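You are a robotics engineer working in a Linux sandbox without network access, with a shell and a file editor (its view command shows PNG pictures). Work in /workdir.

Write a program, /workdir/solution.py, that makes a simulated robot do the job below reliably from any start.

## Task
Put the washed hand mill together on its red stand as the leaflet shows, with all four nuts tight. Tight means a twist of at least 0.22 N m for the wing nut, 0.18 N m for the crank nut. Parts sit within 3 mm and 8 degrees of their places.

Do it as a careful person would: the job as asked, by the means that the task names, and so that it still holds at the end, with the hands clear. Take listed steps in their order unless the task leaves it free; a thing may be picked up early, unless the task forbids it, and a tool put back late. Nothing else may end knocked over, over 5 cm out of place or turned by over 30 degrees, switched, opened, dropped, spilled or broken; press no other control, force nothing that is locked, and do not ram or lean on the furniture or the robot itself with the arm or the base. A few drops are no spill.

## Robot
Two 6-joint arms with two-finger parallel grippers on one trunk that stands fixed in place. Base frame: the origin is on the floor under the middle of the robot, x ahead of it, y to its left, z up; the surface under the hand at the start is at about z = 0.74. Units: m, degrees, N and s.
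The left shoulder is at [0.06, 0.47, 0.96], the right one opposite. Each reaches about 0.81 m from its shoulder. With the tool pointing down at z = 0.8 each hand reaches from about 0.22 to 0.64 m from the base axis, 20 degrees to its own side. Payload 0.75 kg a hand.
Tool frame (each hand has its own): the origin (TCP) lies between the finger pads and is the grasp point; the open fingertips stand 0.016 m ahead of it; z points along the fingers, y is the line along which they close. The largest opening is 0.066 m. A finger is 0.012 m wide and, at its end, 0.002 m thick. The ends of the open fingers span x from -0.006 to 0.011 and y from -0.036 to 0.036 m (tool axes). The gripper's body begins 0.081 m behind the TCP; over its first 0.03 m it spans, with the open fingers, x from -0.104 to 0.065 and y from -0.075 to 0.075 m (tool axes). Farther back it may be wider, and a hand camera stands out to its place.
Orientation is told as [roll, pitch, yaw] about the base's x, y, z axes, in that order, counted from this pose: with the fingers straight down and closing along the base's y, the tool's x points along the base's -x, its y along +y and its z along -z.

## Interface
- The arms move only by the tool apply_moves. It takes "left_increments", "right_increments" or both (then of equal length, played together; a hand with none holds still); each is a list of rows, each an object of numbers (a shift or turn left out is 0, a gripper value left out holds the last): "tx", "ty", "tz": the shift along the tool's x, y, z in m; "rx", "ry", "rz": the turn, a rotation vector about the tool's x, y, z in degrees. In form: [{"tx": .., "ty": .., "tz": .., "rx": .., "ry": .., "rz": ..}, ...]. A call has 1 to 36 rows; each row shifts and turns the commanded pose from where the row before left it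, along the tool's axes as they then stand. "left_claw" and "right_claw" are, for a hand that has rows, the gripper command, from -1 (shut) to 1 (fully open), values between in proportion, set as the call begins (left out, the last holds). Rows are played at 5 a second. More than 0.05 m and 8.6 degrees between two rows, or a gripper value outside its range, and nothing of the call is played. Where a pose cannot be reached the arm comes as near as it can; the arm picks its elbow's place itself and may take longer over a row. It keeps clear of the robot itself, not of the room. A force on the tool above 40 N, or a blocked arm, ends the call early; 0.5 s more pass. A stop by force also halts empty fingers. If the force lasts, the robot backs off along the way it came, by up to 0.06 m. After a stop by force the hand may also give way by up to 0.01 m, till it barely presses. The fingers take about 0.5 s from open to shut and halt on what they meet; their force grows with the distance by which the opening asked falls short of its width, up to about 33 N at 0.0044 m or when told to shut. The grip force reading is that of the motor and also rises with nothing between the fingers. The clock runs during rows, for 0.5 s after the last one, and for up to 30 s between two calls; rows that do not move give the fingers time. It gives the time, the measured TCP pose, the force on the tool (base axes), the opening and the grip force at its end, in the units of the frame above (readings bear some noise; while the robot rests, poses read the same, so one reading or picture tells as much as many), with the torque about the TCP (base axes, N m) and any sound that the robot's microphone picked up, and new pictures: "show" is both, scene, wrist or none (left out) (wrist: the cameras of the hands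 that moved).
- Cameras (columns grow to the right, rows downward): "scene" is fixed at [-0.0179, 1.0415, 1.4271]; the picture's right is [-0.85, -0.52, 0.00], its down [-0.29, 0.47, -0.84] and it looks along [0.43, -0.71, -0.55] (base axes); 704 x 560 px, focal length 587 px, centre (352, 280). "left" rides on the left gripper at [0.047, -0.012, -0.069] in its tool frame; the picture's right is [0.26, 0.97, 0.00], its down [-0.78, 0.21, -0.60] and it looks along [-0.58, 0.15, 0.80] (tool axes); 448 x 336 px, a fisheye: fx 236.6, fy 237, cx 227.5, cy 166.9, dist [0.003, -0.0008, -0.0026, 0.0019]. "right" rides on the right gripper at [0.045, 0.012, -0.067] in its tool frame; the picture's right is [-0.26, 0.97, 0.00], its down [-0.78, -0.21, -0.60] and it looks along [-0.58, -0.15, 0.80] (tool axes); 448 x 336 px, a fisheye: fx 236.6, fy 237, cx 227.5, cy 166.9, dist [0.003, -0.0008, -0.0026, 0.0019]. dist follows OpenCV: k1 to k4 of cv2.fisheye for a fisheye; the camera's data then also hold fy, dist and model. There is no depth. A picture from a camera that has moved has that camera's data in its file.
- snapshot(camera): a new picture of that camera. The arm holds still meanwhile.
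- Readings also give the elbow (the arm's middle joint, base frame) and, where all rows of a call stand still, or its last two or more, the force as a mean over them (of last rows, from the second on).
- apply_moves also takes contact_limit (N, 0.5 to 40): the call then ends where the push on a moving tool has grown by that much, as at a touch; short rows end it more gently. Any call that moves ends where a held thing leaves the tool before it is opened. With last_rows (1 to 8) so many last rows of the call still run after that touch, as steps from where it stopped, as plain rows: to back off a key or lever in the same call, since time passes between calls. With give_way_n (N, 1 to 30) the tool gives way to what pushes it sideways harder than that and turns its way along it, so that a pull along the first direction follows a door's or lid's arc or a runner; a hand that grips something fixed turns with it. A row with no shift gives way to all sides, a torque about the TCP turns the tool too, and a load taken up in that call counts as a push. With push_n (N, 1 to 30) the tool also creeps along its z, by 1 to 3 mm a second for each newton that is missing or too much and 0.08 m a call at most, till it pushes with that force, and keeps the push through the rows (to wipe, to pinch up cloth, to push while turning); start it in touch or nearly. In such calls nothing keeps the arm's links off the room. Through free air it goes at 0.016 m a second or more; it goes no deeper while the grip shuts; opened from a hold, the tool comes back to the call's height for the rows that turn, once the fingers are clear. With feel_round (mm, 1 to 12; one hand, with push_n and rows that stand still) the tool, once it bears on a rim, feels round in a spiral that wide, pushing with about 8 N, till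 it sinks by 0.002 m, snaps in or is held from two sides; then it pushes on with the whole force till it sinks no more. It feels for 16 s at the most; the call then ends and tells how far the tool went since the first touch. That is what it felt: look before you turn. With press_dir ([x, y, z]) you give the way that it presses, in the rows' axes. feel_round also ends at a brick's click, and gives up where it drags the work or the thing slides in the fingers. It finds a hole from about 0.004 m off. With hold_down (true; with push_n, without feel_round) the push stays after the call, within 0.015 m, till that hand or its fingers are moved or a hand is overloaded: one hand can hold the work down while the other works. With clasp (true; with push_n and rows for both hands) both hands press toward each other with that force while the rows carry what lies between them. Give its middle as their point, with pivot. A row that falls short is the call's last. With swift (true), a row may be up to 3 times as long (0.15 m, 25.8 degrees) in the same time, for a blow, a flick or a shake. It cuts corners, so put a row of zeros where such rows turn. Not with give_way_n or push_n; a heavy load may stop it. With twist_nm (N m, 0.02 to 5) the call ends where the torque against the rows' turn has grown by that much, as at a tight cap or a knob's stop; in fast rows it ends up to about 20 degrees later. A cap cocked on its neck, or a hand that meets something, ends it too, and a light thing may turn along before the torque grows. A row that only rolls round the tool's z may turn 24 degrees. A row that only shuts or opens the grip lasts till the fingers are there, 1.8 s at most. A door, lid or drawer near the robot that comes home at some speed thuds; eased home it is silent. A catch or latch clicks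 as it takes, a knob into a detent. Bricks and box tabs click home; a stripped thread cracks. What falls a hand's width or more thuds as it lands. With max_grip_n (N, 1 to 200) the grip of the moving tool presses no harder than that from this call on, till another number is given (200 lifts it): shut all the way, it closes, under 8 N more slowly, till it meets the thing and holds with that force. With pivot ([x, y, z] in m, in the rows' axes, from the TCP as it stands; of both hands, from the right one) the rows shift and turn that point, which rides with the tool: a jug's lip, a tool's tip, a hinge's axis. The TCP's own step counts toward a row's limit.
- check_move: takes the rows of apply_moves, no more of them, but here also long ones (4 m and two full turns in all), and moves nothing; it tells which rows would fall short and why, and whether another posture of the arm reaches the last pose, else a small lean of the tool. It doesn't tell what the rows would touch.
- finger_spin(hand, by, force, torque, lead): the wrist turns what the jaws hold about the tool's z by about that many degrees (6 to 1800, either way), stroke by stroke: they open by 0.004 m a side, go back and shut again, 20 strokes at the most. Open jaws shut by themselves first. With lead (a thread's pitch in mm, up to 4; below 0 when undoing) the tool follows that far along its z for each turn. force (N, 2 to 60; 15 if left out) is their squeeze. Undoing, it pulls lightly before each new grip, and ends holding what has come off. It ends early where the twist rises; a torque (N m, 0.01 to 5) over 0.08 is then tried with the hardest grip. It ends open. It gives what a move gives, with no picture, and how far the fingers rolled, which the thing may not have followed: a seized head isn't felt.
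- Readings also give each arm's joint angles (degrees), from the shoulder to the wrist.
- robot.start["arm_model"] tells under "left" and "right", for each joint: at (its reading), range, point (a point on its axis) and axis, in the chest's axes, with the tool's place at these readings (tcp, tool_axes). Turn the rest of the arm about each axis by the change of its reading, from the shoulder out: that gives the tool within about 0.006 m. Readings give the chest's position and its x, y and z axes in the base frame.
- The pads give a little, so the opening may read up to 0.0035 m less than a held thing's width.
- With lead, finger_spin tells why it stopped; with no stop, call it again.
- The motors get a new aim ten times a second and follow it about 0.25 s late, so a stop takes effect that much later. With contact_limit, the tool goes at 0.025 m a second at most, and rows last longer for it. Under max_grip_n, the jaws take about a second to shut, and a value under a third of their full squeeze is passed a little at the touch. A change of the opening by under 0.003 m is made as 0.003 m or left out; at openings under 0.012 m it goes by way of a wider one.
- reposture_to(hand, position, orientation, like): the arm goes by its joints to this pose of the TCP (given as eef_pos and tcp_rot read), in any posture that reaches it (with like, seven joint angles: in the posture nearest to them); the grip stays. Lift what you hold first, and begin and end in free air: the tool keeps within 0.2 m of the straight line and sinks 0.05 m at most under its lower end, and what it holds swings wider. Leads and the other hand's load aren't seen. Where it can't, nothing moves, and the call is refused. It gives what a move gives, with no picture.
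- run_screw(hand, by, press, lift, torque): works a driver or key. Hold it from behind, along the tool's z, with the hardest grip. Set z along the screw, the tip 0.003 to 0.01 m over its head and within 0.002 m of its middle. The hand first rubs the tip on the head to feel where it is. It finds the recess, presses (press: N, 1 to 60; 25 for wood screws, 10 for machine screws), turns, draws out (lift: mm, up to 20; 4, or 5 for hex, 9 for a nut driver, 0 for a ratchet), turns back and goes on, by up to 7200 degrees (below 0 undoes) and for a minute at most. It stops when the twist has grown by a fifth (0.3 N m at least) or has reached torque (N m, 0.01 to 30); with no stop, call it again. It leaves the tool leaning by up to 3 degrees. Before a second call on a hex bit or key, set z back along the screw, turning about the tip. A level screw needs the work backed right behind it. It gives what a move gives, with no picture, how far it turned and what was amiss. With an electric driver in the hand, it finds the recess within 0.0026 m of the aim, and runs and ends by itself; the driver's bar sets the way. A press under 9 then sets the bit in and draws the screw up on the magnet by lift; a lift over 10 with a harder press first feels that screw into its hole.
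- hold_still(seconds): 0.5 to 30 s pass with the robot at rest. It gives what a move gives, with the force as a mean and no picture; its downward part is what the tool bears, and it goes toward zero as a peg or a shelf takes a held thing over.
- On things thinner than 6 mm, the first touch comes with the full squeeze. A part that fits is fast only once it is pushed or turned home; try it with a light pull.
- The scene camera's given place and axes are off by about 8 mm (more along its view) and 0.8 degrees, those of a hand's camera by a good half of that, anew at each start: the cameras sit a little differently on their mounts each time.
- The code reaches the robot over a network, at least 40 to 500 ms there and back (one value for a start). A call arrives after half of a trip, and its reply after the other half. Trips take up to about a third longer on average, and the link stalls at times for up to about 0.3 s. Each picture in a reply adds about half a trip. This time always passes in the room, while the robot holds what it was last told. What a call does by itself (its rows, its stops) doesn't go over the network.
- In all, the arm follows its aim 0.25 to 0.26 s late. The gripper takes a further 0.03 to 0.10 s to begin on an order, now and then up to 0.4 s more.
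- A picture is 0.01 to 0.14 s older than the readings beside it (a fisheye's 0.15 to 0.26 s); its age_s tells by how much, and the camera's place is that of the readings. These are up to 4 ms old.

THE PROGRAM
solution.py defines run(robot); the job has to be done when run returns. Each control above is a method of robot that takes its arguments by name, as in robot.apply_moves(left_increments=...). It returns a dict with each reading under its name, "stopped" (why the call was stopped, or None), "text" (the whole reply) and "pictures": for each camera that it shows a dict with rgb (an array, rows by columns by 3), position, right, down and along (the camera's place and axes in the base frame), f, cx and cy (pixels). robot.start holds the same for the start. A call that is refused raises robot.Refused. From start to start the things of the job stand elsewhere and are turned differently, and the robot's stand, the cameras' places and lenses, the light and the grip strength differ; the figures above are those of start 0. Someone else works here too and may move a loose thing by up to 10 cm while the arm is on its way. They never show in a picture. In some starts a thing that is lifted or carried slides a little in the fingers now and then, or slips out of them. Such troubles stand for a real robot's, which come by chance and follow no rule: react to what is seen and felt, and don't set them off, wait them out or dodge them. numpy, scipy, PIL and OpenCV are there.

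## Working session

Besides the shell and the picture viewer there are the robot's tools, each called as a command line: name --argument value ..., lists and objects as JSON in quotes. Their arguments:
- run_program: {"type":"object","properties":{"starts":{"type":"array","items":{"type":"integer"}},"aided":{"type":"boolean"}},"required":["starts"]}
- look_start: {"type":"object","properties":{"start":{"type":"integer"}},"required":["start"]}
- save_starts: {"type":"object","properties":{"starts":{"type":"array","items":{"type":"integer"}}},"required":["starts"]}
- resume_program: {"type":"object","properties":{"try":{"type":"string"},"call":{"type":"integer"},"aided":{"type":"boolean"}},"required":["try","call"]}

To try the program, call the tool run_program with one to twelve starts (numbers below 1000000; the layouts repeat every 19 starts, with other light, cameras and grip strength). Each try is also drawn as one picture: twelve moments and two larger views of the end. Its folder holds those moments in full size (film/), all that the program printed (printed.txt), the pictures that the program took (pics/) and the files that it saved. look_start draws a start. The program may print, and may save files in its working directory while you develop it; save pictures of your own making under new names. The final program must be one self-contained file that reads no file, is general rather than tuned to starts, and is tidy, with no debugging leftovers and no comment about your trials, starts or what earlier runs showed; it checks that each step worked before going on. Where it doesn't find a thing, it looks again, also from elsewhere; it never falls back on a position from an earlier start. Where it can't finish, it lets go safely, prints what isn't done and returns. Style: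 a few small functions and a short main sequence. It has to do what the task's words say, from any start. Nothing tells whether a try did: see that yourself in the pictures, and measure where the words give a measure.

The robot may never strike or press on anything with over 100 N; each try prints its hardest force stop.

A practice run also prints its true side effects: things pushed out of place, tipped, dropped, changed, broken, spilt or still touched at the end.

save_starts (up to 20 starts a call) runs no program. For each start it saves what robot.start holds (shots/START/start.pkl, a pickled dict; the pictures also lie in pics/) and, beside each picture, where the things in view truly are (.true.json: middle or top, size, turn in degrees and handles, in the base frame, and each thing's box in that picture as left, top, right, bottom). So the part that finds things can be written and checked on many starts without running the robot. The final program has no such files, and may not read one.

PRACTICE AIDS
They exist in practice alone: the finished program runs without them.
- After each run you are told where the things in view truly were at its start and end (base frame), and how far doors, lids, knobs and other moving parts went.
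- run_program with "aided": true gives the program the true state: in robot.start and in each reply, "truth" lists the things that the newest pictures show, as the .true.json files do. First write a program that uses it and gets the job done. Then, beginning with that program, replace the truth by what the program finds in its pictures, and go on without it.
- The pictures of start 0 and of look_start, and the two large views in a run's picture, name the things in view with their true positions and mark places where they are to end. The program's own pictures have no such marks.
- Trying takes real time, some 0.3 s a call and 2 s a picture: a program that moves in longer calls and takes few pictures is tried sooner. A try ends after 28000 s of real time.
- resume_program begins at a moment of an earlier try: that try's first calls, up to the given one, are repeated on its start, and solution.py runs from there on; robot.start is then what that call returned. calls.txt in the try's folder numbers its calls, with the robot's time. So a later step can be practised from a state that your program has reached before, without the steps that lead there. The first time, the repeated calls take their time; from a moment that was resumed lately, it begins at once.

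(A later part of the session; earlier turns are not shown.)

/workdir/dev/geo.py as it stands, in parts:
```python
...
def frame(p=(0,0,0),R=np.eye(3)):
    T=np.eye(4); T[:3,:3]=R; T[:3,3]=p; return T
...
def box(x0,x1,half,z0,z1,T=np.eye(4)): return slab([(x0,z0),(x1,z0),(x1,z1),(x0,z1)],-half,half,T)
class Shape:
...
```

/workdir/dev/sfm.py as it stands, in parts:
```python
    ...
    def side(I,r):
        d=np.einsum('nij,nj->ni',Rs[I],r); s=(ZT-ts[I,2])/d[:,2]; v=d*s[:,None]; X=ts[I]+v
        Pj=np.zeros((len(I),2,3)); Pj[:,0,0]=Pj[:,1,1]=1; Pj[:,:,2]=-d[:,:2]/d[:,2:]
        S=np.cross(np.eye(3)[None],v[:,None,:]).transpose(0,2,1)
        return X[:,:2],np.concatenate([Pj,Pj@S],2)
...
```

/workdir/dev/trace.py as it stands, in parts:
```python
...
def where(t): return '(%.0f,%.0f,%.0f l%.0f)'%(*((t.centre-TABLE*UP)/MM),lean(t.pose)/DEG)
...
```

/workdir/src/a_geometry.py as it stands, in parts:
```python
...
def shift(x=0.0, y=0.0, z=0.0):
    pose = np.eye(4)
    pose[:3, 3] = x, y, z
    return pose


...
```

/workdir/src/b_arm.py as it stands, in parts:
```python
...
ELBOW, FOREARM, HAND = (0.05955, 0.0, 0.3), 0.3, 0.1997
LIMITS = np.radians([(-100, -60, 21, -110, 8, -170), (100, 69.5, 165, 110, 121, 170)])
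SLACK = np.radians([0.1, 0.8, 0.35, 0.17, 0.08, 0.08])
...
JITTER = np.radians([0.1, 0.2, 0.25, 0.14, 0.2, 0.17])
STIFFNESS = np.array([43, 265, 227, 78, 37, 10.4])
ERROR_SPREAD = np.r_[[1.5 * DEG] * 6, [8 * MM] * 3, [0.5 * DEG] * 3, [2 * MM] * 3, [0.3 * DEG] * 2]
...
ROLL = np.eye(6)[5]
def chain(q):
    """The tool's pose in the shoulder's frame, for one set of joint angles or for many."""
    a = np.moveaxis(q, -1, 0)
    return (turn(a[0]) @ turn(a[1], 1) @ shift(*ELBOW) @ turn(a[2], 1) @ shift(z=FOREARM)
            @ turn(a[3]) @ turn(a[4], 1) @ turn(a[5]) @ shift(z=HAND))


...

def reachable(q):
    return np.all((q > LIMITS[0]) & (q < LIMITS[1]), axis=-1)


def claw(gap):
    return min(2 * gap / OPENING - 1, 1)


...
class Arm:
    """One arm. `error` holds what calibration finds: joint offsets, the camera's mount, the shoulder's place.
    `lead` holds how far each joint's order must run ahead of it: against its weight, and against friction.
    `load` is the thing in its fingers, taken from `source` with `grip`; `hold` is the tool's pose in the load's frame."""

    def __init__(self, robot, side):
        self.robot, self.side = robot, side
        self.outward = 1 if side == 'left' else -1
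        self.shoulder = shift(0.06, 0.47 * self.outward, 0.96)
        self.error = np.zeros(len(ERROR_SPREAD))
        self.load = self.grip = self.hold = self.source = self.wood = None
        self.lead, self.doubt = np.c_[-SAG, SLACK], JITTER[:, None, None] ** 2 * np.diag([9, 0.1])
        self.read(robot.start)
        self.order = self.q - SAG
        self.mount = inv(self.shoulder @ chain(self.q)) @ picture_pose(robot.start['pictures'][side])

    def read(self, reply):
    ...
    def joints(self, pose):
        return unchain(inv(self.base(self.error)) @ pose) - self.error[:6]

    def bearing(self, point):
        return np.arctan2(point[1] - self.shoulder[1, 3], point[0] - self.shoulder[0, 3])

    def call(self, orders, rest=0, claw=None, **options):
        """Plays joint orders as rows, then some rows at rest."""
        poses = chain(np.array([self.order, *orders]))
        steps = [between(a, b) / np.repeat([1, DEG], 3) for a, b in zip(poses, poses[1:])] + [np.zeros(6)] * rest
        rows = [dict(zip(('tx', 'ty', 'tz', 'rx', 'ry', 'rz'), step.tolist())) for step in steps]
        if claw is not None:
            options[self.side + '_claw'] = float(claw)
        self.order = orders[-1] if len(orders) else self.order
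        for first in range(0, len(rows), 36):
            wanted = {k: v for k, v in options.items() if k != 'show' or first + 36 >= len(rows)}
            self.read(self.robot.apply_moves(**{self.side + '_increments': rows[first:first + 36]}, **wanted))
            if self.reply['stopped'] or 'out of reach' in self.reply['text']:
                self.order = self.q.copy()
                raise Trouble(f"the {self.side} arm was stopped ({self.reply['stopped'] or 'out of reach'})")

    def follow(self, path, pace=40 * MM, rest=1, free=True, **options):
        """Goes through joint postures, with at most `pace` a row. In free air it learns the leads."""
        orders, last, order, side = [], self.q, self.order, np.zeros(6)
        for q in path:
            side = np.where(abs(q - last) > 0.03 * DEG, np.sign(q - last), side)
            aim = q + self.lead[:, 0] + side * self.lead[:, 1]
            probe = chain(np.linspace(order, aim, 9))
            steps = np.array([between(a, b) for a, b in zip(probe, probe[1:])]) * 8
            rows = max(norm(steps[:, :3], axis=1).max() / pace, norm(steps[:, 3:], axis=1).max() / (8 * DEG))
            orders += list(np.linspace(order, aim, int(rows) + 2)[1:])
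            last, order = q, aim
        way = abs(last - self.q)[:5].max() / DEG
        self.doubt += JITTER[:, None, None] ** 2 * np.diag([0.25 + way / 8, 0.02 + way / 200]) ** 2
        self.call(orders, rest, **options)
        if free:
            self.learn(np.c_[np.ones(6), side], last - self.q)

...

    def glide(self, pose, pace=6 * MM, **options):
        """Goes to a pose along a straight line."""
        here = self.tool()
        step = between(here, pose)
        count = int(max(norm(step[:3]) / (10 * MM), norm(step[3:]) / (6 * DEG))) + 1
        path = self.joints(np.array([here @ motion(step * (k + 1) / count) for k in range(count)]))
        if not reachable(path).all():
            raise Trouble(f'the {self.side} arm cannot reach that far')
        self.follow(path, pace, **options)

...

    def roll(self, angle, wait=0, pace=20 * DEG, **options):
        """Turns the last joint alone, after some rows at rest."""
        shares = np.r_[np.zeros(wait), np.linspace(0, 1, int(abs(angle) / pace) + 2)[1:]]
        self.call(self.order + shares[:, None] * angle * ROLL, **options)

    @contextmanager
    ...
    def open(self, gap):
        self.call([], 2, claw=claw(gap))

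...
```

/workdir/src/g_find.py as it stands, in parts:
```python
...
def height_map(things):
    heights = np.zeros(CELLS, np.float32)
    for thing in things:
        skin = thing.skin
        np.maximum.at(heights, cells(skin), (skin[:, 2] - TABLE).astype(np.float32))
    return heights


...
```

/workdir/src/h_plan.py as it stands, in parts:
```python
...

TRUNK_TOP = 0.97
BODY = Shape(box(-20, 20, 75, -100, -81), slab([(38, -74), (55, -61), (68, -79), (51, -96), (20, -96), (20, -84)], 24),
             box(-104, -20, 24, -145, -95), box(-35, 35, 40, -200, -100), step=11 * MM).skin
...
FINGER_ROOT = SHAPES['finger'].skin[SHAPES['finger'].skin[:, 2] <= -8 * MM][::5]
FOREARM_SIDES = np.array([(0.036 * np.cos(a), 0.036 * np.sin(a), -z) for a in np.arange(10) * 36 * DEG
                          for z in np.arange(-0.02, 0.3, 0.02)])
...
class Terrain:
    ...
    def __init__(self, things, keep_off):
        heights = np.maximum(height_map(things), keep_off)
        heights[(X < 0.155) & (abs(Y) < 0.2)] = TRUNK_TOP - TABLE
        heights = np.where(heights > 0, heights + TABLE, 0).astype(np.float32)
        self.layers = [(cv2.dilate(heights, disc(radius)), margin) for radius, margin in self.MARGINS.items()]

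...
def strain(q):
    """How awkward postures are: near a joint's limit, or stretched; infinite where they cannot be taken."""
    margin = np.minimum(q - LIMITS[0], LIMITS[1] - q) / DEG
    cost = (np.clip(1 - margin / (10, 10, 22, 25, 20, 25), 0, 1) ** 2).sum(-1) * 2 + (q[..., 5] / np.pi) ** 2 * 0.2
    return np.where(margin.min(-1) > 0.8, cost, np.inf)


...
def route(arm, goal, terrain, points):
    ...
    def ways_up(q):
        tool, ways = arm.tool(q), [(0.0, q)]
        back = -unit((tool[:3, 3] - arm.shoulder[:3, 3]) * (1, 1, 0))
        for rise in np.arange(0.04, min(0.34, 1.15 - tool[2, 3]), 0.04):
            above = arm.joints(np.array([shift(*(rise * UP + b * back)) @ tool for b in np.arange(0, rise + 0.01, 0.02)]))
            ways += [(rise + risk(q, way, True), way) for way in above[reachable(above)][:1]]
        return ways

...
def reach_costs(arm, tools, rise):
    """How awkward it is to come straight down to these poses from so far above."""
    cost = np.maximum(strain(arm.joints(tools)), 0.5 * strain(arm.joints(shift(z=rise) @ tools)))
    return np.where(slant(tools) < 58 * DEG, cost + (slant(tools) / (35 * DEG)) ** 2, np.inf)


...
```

```bash
cd /workdir && awk '/range 20/{f=1} f' runs/021_start104/say.txt | grep -v "truth mill\|see_mill" | cut -c1-170 | sed -n 1,100p; ls runs/021_start104/*.jpg; sed -n 445,484p runs/021_start104/calls.txt | cut -c1-200
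```

```text
[435] range 20
[437]    glide lower [5.5 0.0 -4.6] miss [1.9 1.0 -1.4] 0.3deg F [-5.2 -4.6 -0.6]
[437] peck
[438]    load wing nut sup 0.43* [-0.0 -0.0 -0.0 -0.2 0.0 -0.2] gap 16.7 true-est [-2.1 2.3 -0.6] tilt 0 z 127
[439]    glide lower [-2.5 -0.8 -1.1] miss [-0.3 0.1 -1.1] 0.2deg F [5.3 5.9 -0.4]
[440]    glide lower [0.3 -0.1 -5.9] miss [0.9 0.9 5.3] 0.3deg F [4.3 4.7 1.3]
[441]    glide lower [-0.8 -0.9 4.2] miss [1.3 0.6 3.8] 0.2deg F [0.3 -0.1 -1.1]
[441] peck
[442]    load wing nut sup 0.45* [-0.1 -0.1 -0.1 -0.2 0.1 -0.3] gap 16.7 true-est [-2.1 2.6 0.2] tilt 0 z 133
[443]    glide lower [-1.3 -0.7 -6.3] miss [0.5 0.1 1.2] 0.3deg F [5.4 5.6 -0.7]
[444]    glide lower [-0.5 -0.1 -8.2] miss [0.4 -0.1 1.4] 0.2deg F [0.6 0.7 7.1]
[447]    glide withdraw [0.0 0.0 24.0] miss [0.3 -0.0 2.4] 0.4deg F [-0.2 0.0 -1.1]
[447] wrench right tilt 19
[449]    glide approach_nut [-0.9 1.2 -19.2] miss [-0.4 0.7 2.2] 0.3deg F [6.1 4.4 -0.3]
[451]    truth wing nut [412.0 70.0 749.0] 74 90
[451]    truth wing nut [532.0 -40.0 861.0] -150 0
[451]    fit grasp_nut wing nut 1 sup 0.45 [-0.0 -0.0 1.8 -0.0 0.0 0.2]
[452]    glide settle [-0.2 -1.0 -1.8] miss [-0.5 -0.4 -3.0] 0.2deg F [6.0 5.4 0.1]
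[453]    glide settle [0.5 0.4 3.0] miss [0.8 0.7 0.6] 0.4deg F [-1.9 -2.2 -0.7]
[454]    shut 17.8 of 16.8 True
[454] nut 111.3 j5 11
[459]    truth wing nut [412.0 70.0 749.0] 74 90
[459]    truth wing nut [532.0 -40.0 860.0] 51 0
[459]    fit grasp_nut wing nut 1 sup 0.41 [0.0 -0.0 0.4 -0.0 0.0 0.1]
[460]    glide settle [0.2 -1.0 2.5] miss [-1.0 0.1 -1.3] 0.2deg F [5.8 4.8 0.2]
[461]    glide settle [1.0 -0.1 1.3] miss [-1.4 0.0 0.5] 0.1deg F [1.5 2.6 -1.0]
[462]    glide settle [1.4 -0.0 -0.5] miss [-0.0 -0.1 -0.3] 0.2deg F [-1.1 -0.6 -0.1]
[463]    shut 17.2 of 16.8 True
[463] nut 111.3 j5 -11
[468]    truth wing nut [412.0 70.0 749.0] 74 90
[468]    truth wing nut [532.0 -40.0 860.0] -90 0
[468]    fit grasp_nut wing nut 1 sup 0.56 [-0.0 -0.0 0.1 0.0 -0.0 0.1]
[469]    glide settle [-0.8 0.6 4.0] miss [-1.6 -1.3 -2.1] 0.3deg F [4.1 1.5 -1.3]
[470]    glide settle [1.6 1.3 2.1] miss [-1.4 -0.9 -2.8] 0.3deg F [-3.2 -2.1 -0.2]
[471]    glide settle [1.4 0.9 2.8] miss [0.5 -0.7 -1.5] 0.2deg F [-3.9 -4.0 -1.0]
[472]    glide settle [-0.5 0.7 1.5] miss [-0.6 -0.2 -0.1] 0.1deg F [4.5 4.1 -0.7]
[473]    shut 16.9 of 16.8 True
[473] nut 110.8 j5 -48
[475] !! call Trouble the right arm was stopped (stopped in row 13 (right hand): the torque grew by the amount asked; the commanded pose is now the measured one)
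[477]    truth wing nut [412.0 70.0 749.0] 74 90
[477]    truth wing nut [532.0 -40.0 859.0] -153 0
[477]    fit grasp_nut wing nut 1 sup 0.26 [0.0 -0.0 -0.1 0.0 0.0 2.2]
[478]    glide settle [4.1 -10.6 -5.4] miss [-4.4 0.3 1.5] 1.5deg F [1.3 0.8 1.7]
[479]    glide settle [4.4 -0.3 -1.5] miss [-2.1 1.1 5.3] 0.8deg F [2.3 2.1 -0.9]
[480]    glide settle [2.1 -1.1 -5.3] miss [-1.7 0.5 1.6] 0.7deg F [3.2 1.1 -0.6]
[481]    glide settle [1.7 -0.5 -1.6] miss [-0.7 0.5 0.5] 0.3deg F [6.6 5.3 -0.2]
[482]    shut 25.1 of 16.8 False
[482] !! grasp_nut Trouble the fingers have missed the wing nut
[482] PRINT Starting over, as the fingers have missed the wing nut.
[482] recover [None, None]
[484]    glide withdraw [0.0 0.0 18.0] miss [1.0 -0.2 3.4] 0.4deg F [0.9 1.0 -1.7]
[484] wrench right tilt 20
[486]    glide approach_nut [1.2 -0.5 -20.0] miss [-1.9 -0.9 -1.8] 0.4deg F [0.0 0.4 1.2]
[488]    truth wing nut [412.0 70.0 749.0] 74 90
[488]    fit grasp_nut wing nut 1 sup 0.30 [-0.0 0.0 -0.1 0.0 -0.0 -0.1]
[489]    glide settle [2.2 0.9 -1.4] miss [2.2 0.9 1.6] 0.7deg F [-4.3 -3.3 0.2]
[490]    glide settle [-2.2 -0.9 -1.6] miss [-1.4 -0.8 -4.0] 0.3deg F [4.5 3.7 3.1]
[491]    glide settle [1.4 0.8 4.0] miss [-0.5 -0.8 -2.1] 0.3deg F [-3.5 -3.1 -0.8]
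[492]    glide settle [0.5 0.8 2.1] miss [0.1 0.2 0.9] 0.1deg F [-4.2 -3.7 -1.3]
[493]    shut 24.9 of 16.8 False
[493] !! grasp_nut Trouble the fingers have missed the wing nut
[493] PRINT Starting over, as the fingers have missed the wing nut.
[493] recover [None, None]
[495]    glide withdraw [0.0 0.0 18.0] miss [0.6 2.3 6.2] 0.6deg F [0.4 -0.5 -0.8]
[495] wrench right tilt 19
[497]    glide approach_nut [0.1 -0.6 -20.2] miss [-2.7 -1.8 -7.5] 0.6deg F [1.7 1.1 0.7]
[499]    truth wing nut [412.0 70.0 749.0] 74 90
[499]    fit grasp_nut wing nut 1 sup 0.30 [-0.0 -0.0 -0.1 0.0 0.0 -0.1]
[500]    glide settle [2.2 2.1 4.5] miss [1.0 1.0 3.2] 0.2deg F [-4.7 -3.7 -0.8]
[501]    glide settle [-1.0 -1.0 -3.2] miss [-0.6 -1.2 -1.0] 0.4deg F [1.3 0.8 -1.9]
[502]    glide settle [0.6 1.2 1.0] miss [0.3 -0.5 4.1] 0.4deg F [0.4 -0.7 -1.2]
[503]    glide settle [-0.3 0.5 -4.1] miss [0.4 -0.0 1.1] 0.4deg F [-5.4 -4.2 -0.3]
[504]    shut 24.9 of 16.8 False
[504] !! grasp_nut Trouble the fingers have missed the wing nut
[504] PRINT Starting over, as the fingers have missed the wing nut.
[504] recover [None, None]
[506]    glide withdraw [0.0 0.0 18.0] miss [2.4 0.8 5.9] 0.4deg F [0.2 0.8 -0.7]
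[506] wrench right tilt 19
[508]    glide approach_nut [0.4 1.7 -20.7] miss [-0.8 -0.2 -2.6] 0.3deg F [0.9 0.0 1.2]
[510]    truth wing nut [412.0 70.0 749.0] 74 90
[510]    fit grasp_nut wing nut 1 sup 0.28 [-0.0 0.0 -0.3 -0.0 -0.0 -2.0]
[511]    glide settle [1.8 0.3 -0.8] miss [-0.1 0.1 -1.9] 0.2deg F [-4.9 -3.1 -0.8]
[512]    glide settle [0.1 -0.1 1.9] miss [0.3 0.9 2.4] 0.1deg F [1.7 -0.2 -2.4]
[513]    glide settle [-0.3 -0.9 -2.4] miss [0.0 -0.3 2.4] 0.4deg F [5.0 4.6 -0.2]
[514]    glide settle [-0.0 0.3 -2.4] miss [0.3 -0.5 -1.4] 0.2deg F [-3.8 -2.7 -0.2]
[515]    glide settle [-0.3 0.5 1.4] miss [-0.1 0.1 -1.2] 0.5deg F [-5.0 -3.7 -0.5]
[516]    shut 24.0 of 16.8 False
[516] !! grasp_nut Trouble the fingers have missed the wing nut
[516] PRINT Starting over, as the fingers have missed the wing nut.
[516] recover [None, None]
[518]    glide withdraw [0.0 0.0 18.0] miss [-0.3 0.1 -1.7] 0.2deg F [0.9 0.6 -1.8]
[518] !! install Trouble the wing nut could not be put in its place
[518] PRINT Stopped, as the wing nut could not be put in its place. Not in place: wing nut, wing nut, wing nut, hopper, crank, crank nut
[518] recover [None, None]
[520]    glide withdraw [0.0 0.0 18.0] miss [0.5 0.9 -0.3] 0.2deg F [-5.0 -4.1 -0.3]
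[522] end rss 245 wall 1550 cpu 83
runs/021_start104/shots_0042.jpg
runs/021_start104/shots_0103.jpg
runs/021_start104/shots_0161.jpg
runs/021_start104/shots_0213.jpg
runs/021_start104/shots_0280.jpg
runs/021_start104/shots_0354.jpg
runs/021_start104/shots_0419.jpg
445 1181.2 s apply_moves
446 1182.5 s apply_moves
447 1184.6 s apply_moves
448 1187.0 s apply_moves
449 1188.7 s apply_moves
450 1190.0 s apply_moves
451 1190.9 s apply_moves
452 1192.1 s apply_moves
453 1193.1 s apply_moves
454 1194.6 s apply_moves
455 1195.9 s apply_moves
456 1199.1 s apply_moves
457 1200.4 s apply_moves
458 1203.5 s apply_moves
459 1204.3 s apply_moves
460 1205.9 s apply_moves
461 1206.9 s apply_moves
462 1208.8 s apply_moves
463 1210.4 s apply_moves
464 1211.7 s apply_moves
465 1215.4 s apply_moves
466 1216.6 s apply_moves
467 1219.9 s apply_moves
468 1220.7 s apply_moves
469 1223.3 s apply_moves
470 1224.8 s apply_moves
471 1225.9 s apply_moves
472 1227.5 s apply_moves
473 1229.0 s apply_moves
474 1230.3 s apply_moves
475 1236.2 s apply_moves
476 1239.5 s apply_moves
477 1240.3 s apply_moves
478 1242.2 s apply_moves
479 1243.8 s apply_moves
480 1244.9 s apply_moves
481 1246.0 s apply_moves
482 1247.4 s apply_moves
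483 1248.7 s apply_moves
484 1250.2 s apply_moves
```

View /workdir/runs/021_start104/shots_0419.jpg

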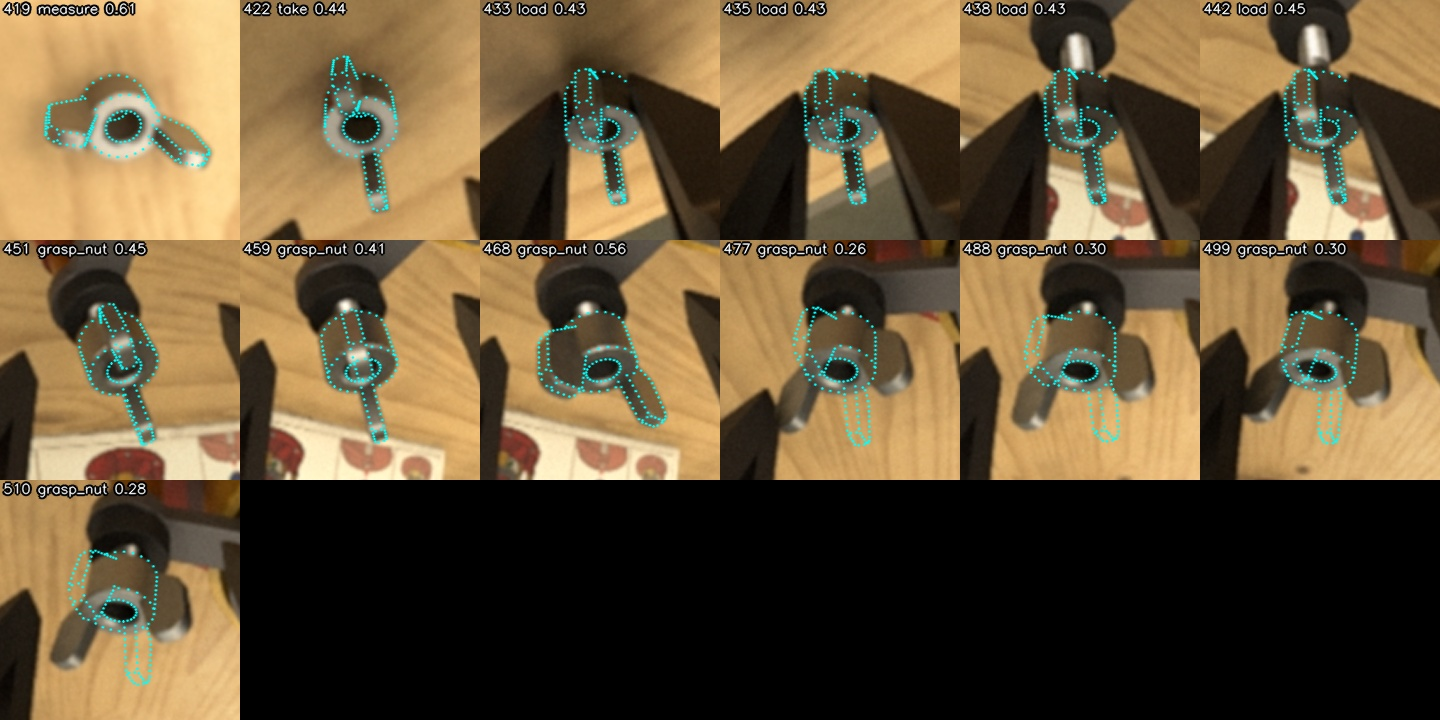

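```bash
cd /workdir && for d in runs/021_start*; do echo "## ${d: -3} $(grep -h "ready sweeper\|ferry sweeper\|held thing\|not where it was\|\] search" $d/say.txt | grep -v PRINT | sed 's/call Trouble.*/SLIP/; s/take Trouble//' | cut -c1-60 | tr '\n' ';')"; done; grep -h "load sweeper" runs/021_start{104,105,97}/say.txt | cut -c1-130 | head -24
```

```text
## 100 [98] search shaft [0.5 -0.0 0.8];
## 101 [111] ready sweeper (449,53,14 l0) L2.6 g0 t24/24 slide 16;[138] !!  the round plate is not where it was;[142] search round plate [0.4 0.4 0.7];
## 102 [89] ready sweeper (461,-5,13 l0) L2.6 g0 t24/24 slide 16;[326] search buffer None;
## 103 [104] ready sweeper (635,118,13 l0) L3.8 g0 t24/24 slide 16;[279] !!  the eared plate is not where it was;[283] search eared plate [0.5 0.4 0.7];
## 104 [85] ready sweeper (599,-87,13 l0) R4.3 g0 t40/40 slide 4;[98] !! SLIP;[103] search sweeper [0.6 -0.1 0.9];[109] ready sweeper (597,-87,13 l0) R3.8 g0 t40/40 slide 4;[256] !!  the spacer is not where it was;[260] search spacer [0.3 -0.6 0.8];
## 105 [97] ready sweeper (583,173,12 l0) L2.5 g0 t24/24 slide 16;[107] !! SLIP;[112] search sweeper [0.6 0.2 0.9];[119] ready sweeper (585,166,13 l0) L2.5 g0 t24/24 slide 16;[327] !!  the spacer is not where it was;[332] search spacer [0.4 -0.0 0.8];[500] search wing nut [0.5 0.4 0.7];[774] !!  the wing nut is not where it was;
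## 110 
## t95 [102] ferry sweeper (414,-146,13 l0) R3.6 g0 t0/0 -> (320,-7;[121] ready sweeper (321,-70,13 l0) L2.4 g0 t24/24 slide 20;[438] !! SLIP;[443] search wing nut [0.5 0.5 0.8];
## t96 [92] ready sweeper (632,21,13 l0) L6.6 g0 t46/46 slide 4;[410] search wing nut [0.5 0.6 0.7];
## t97 [88] ferry sweeper (590,-92,13 l0) R4.3 g0 t24/24 -> (380,90;[97] !! SLIP;[103] search sweeper [0.5 0.0 0.8];
## t98 [138] ready sweeper (597,240,13 l0) L2.6 g0 t24/24 slide 16;
## t99 [72] !! SLIP;[77] search bush [0.6 -0.2 0.8];[155] search shaft [0.5 -0.0 0.8];
[95]    load sweeper sup 0.48* [-0.1 0.4 -0.2 -0.1 0.6 0.3] gap 31.0 true-est [-13.1 18.4 0.6] tilt 0 z 12
[97]    load sweeper sup 0.55 [-0.1 0.3 0.0 2.0 0.1 -0.9] gap 31.0 true-est [-13.8 18.0 -0.2] tilt 0 z 39
[117]    load sweeper sup 0.46* [0.0 0.6 -0.7 1.4 0.4 -0.4] gap 31.0 true-est [-12.3 17.9 0.5] tilt 0 z 12
[119]    load sweeper sup 0.51* [-0.0 -0.0 -0.1 0.1 0.6 0.6] gap 31.0 true-est [-12.3 18.6 0.1] tilt 0 z 40
[122]    load sweeper sup 0.51* [-0.2 -0.0 0.0 0.1 0.8 0.2] gap 31.0 true-est [-18.2 9.4 -0.0] tilt 1 z 202
[126]    load sweeper sup 0.50* [0.1 -0.0 0.1 -0.3 0.4 -0.2] gap 31.0 true-est [-19.8 10.0 -0.3] tilt 2 z 177
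[104]    load sweeper sup 0.53 [0.4 0.3 -0.2 -0.3 0.0 -0.3] gap 31.2 true-est [-3.0 2.4 1.1] tilt 0 z 12
[106]    load sweeper sup 0.53 [-0.1 -0.1 -0.1 -0.3 -0.7 -0.1] gap 31.2 true-est [-3.6 2.1 0.5] tilt 0 z 38
[125]    load sweeper sup 0.55 [-0.4 0.3 0.3 -0.3 -0.2 -0.1] gap 31.2 true-est [0.7 -0.9 0.9] tilt 0 z 12
[127]    load sweeper sup 0.57 [-0.1 -0.0 -0.1 -0.0 -1.2 -0.0] gap 31.2 true-est [0.6 -0.2 0.9] tilt 0 z 38
[130]    load sweeper sup 0.56 [1.3 0.2 1.0 0.3 -1.8 -2.1] gap 31.2 true-est [-14.7 9.9 -0.1] tilt 1 z 201
[134]    load sweeper sup 0.57 [-0.1 -0.0 0.5 -0.2 0.7 -0.1] gap 31.2 true-est [-14.7 9.2 0.4] tilt 3 z 178
[94]    load sweeper sup 0.58 [0.1 1.0 0.1 0.2 -0.1 -0.3] gap 31.1 true-est [16.4 14.0 0.4] tilt 0 z 12
[96]    load sweeper sup 0.59 [-0.0 0.0 -0.1 0.1 -0.9 0.0] gap 31.1 true-est [16.8 13.8 0.1] tilt 0 z 33
```

```bash
cd /workdir && cp -r src tmp/src_021 && python3 - <<'E'
import re
def sub(p,a,b,n=1):
    s=open(p).read(); assert s.count(a)>=1,(p,a); open(p,'w').write(s.replace(a,b) if n==0 else s.replace(a,b,n))
def cut(p,a,b,new):
    s=open(p).read(); i=s.index(a); j=s.index(b,i) if b else len(s); open(p,'w').write(s[:i]+new+s[j:])
open('/workdir/dev/ed.py','w').write('''def sub(p,a,b,n=1):
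    s=open(p).read(); assert s.count(a)>=1,(p,a); open(p,'w').write(s.replace(a,b) if n==0 else s.replace(a,b,n))
def cut(p,a,b,new):
    s=open(p).read(); i=s.index(a); j=s.index(b,i) if b else len(s); open(p,'w').write(s[:i]+new+s[j:])
A,B,C,D,E,F,G,H,I,J=sorted(__import__('glob').glob('/workdir/src/*.py'))[:10]
''')
p='src/b_arm.py'
cut(p,'LIMITS = ','STIFFNESS','LIMITS = np.radians([(-100, -60, 23, -110, 8, -170), (100, 69.5, 165, 110, 121, 170)])\n')
cut(p,'def reachable','def claw','''def lead(q, side=0):
    """How far the joints' orders must run ahead of them: against their weight, and against friction on one side."""
    tool = chain(q)
    reach = norm(tool[:2, 3] - HAND * tool[:2, 2])
    sag = np.radians([0, 3 * reach - 0.3, 0.35, -0.55 * np.sin(q[3]) * np.sin(q[4]), 0.15, 0])
    return side * np.radians([0.11, 1.6 * reach + 0.06, 0.35, 0.1, 0.14, 0.12]) - sag


''')
sub(p,"""    `lead` holds how far each joint's order must run ahead of it: against its weight, and against friction.
    `load` is the thing in its fingers, taken from `source` with `grip`; `hold` is the tool's pose in the load's frame.\"\"\"""",
"""    `order` is the posture that the motors are believed to aim at, with a variance of `doubt` times their jitter's.
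    `load` is the thing in its fingers, taken from `source` with `grip`; `hold` is the tool's pose in the load's
    frame, and `match` tells how well the load fitted its picture when it was taken.\"\"\"""")
cut(p,"        self.load = self.grip","        self.mount =","""        self.load = self.grip = self.hold = self.source = self.match = self.wood = None
        self.read(robot.start)
        self.order, self.doubt = self.q + lead(self.q), 3.5
""")
sub(p,"""    def bearing(self""","""    def reachable(self, q):
        low, high = np.minimum(LIMITS[0], self.q - 2 * DEG), np.maximum(LIMITS[1], self.q + 2 * DEG)
        return np.all((q > low) & (q < high), axis=-1)

    def bearing(self""")
sub(p,"self.order = self.q.copy()","self.order, self.doubt = self.q + lead(self.q), 3.5")
sub(p,"In free air it learns the leads.","In free air it learns from its miss.")
sub(p,"aim = q + self.lead[:, 0] + side * self.lead[:, 1]","aim = q + lead(q, side)")
cut(p,"        way = abs(last","    def glide","""        self.doubt += (0.2 + 0.3 * abs(last - self.q)[:5].max()) ** 2
        self.call(orders, rest, **options)
        if free:
            gain = self.doubt / (self.doubt + np.where(side, 1, 3))
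            self.order, self.doubt = self.order + gain * (self.q - last), self.doubt * (1 - gain)

""")
sub(p,"if not reachable(path).all()","if not self.reachable(path).all()")
sub(p,"""    def roll(self, angle, wait=0, pace=20 * DEG, **options):
        \"\"\"Turns the last joint alone, after some rows at rest.\"\"\"
        shares = np.r_[np.zeros(wait), np.linspace(0, 1, int(abs(angle) / pace) + 2)[1:]]
        self.call(self.order + shares[:, None] * angle * ROLL, **options)
""","""    def roll(self, angle, wait=0, pace=20 * DEG, **options):
        \"\"\"Turns the last joint alone, after some rows at rest.\"\"\"
        shares = np.r_[np.zeros(wait), np.linspace(0, 1, int(abs(angle) / pace) + 2)[1:]]
        self.call(self.order + shares[:, None] * angle * ROLL, **options)
""")
p='src/h_plan.py'
sub(p,"TRUNK_TOP = 0.97\n","""TRUNK = np.maximum(0.125 * (X < 0.187), ((X < 0.17) & (abs(Y) < 0.2))
                   * (0.23 + np.sqrt(np.maximum(0.17 ** 2 - X ** 2 - Y ** 2, 0)))).astype(np.float32)
""")
cut(p,"FOREARM_SIDES =","Plan =","FOREARM_SKIN = Shape(box(-24, 24, 34, -90, 24), box(-34, 34, 34, -240, -90), step=14 * MM).skin\n")
sub(p,"FOREARM_SIDES","FOREARM_SKIN")
sub(p,"""        heights = np.maximum(height_map(things), keep_off)
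        heights[(X < 0.155) & (abs(Y) < 0.2)] = TRUNK_TOP - TABLE
""","""        heights = np.max([height_map(things), keep_off, TRUNK], 0)
""")
sub(p,"(10, 10, 22, 25, 20, 25)","(10, 10, 30, 25, 20, 25)")
sub(p,"above[reachable(above)]","above[arm.reachable(above)]")
sub(p,"0.5 * strain(arm.joints(shift(z=rise) @ tools))","0.8 * strain(arm.joints(shift(z=rise) @ tools))")
E
grep -n "reachable\|SAG\|SLACK\|\.lead\|doubt" src/*.py dev/*.py | grep -v "^src/b_arm\|arm1\|base0\|m1.py"
```

```text
src/h_plan.py:84:            ways += [(rise + risk(q, way, True), way) for way in above[arm.reachable(above)][:1]]
src/i_bench.py:53:        poses = poses[:max(np.cumprod(reachable(arm.joints(poses))).sum(), 1)]
src/j_mill.py:242:    doubt, thing.pose = min(trials, key=cheapest)
src/j_mill.py:243:    return doubt < -0.3 and step.offset(bench.mill, thing)[1] < 2.8 * MM
dev/harness.py:12:      arms=[dict(error=a.error,lead=a.lead,doubt=a.doubt,order=a.order,mount=a.mount,wood=a.wood) for a in b.arms])
dev/harness.py:80:        finally: flush_shots(); say('end rss',resource.getrusage(resource.RUSAGE_SELF).ru_maxrss//1024,'wall %.0f cpu %.0f'%(time.time()-t0,time.process_time()))
dev/mock.py:28:            q=unchain(s.P[h])+SAG; assert np.isfinite(q).all(),'nan order'
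dev/mock.py:32:SLACK*=0.01
dev/mock.py:48:    print('    calls',m.n,'pics',m.pics,'rows',m.rows,'%.0fs'%(time.time()-t0),'rss',resource.getrusage(resource.RUSAGE_SELF).ru_maxrss//1024,flush=True)
```

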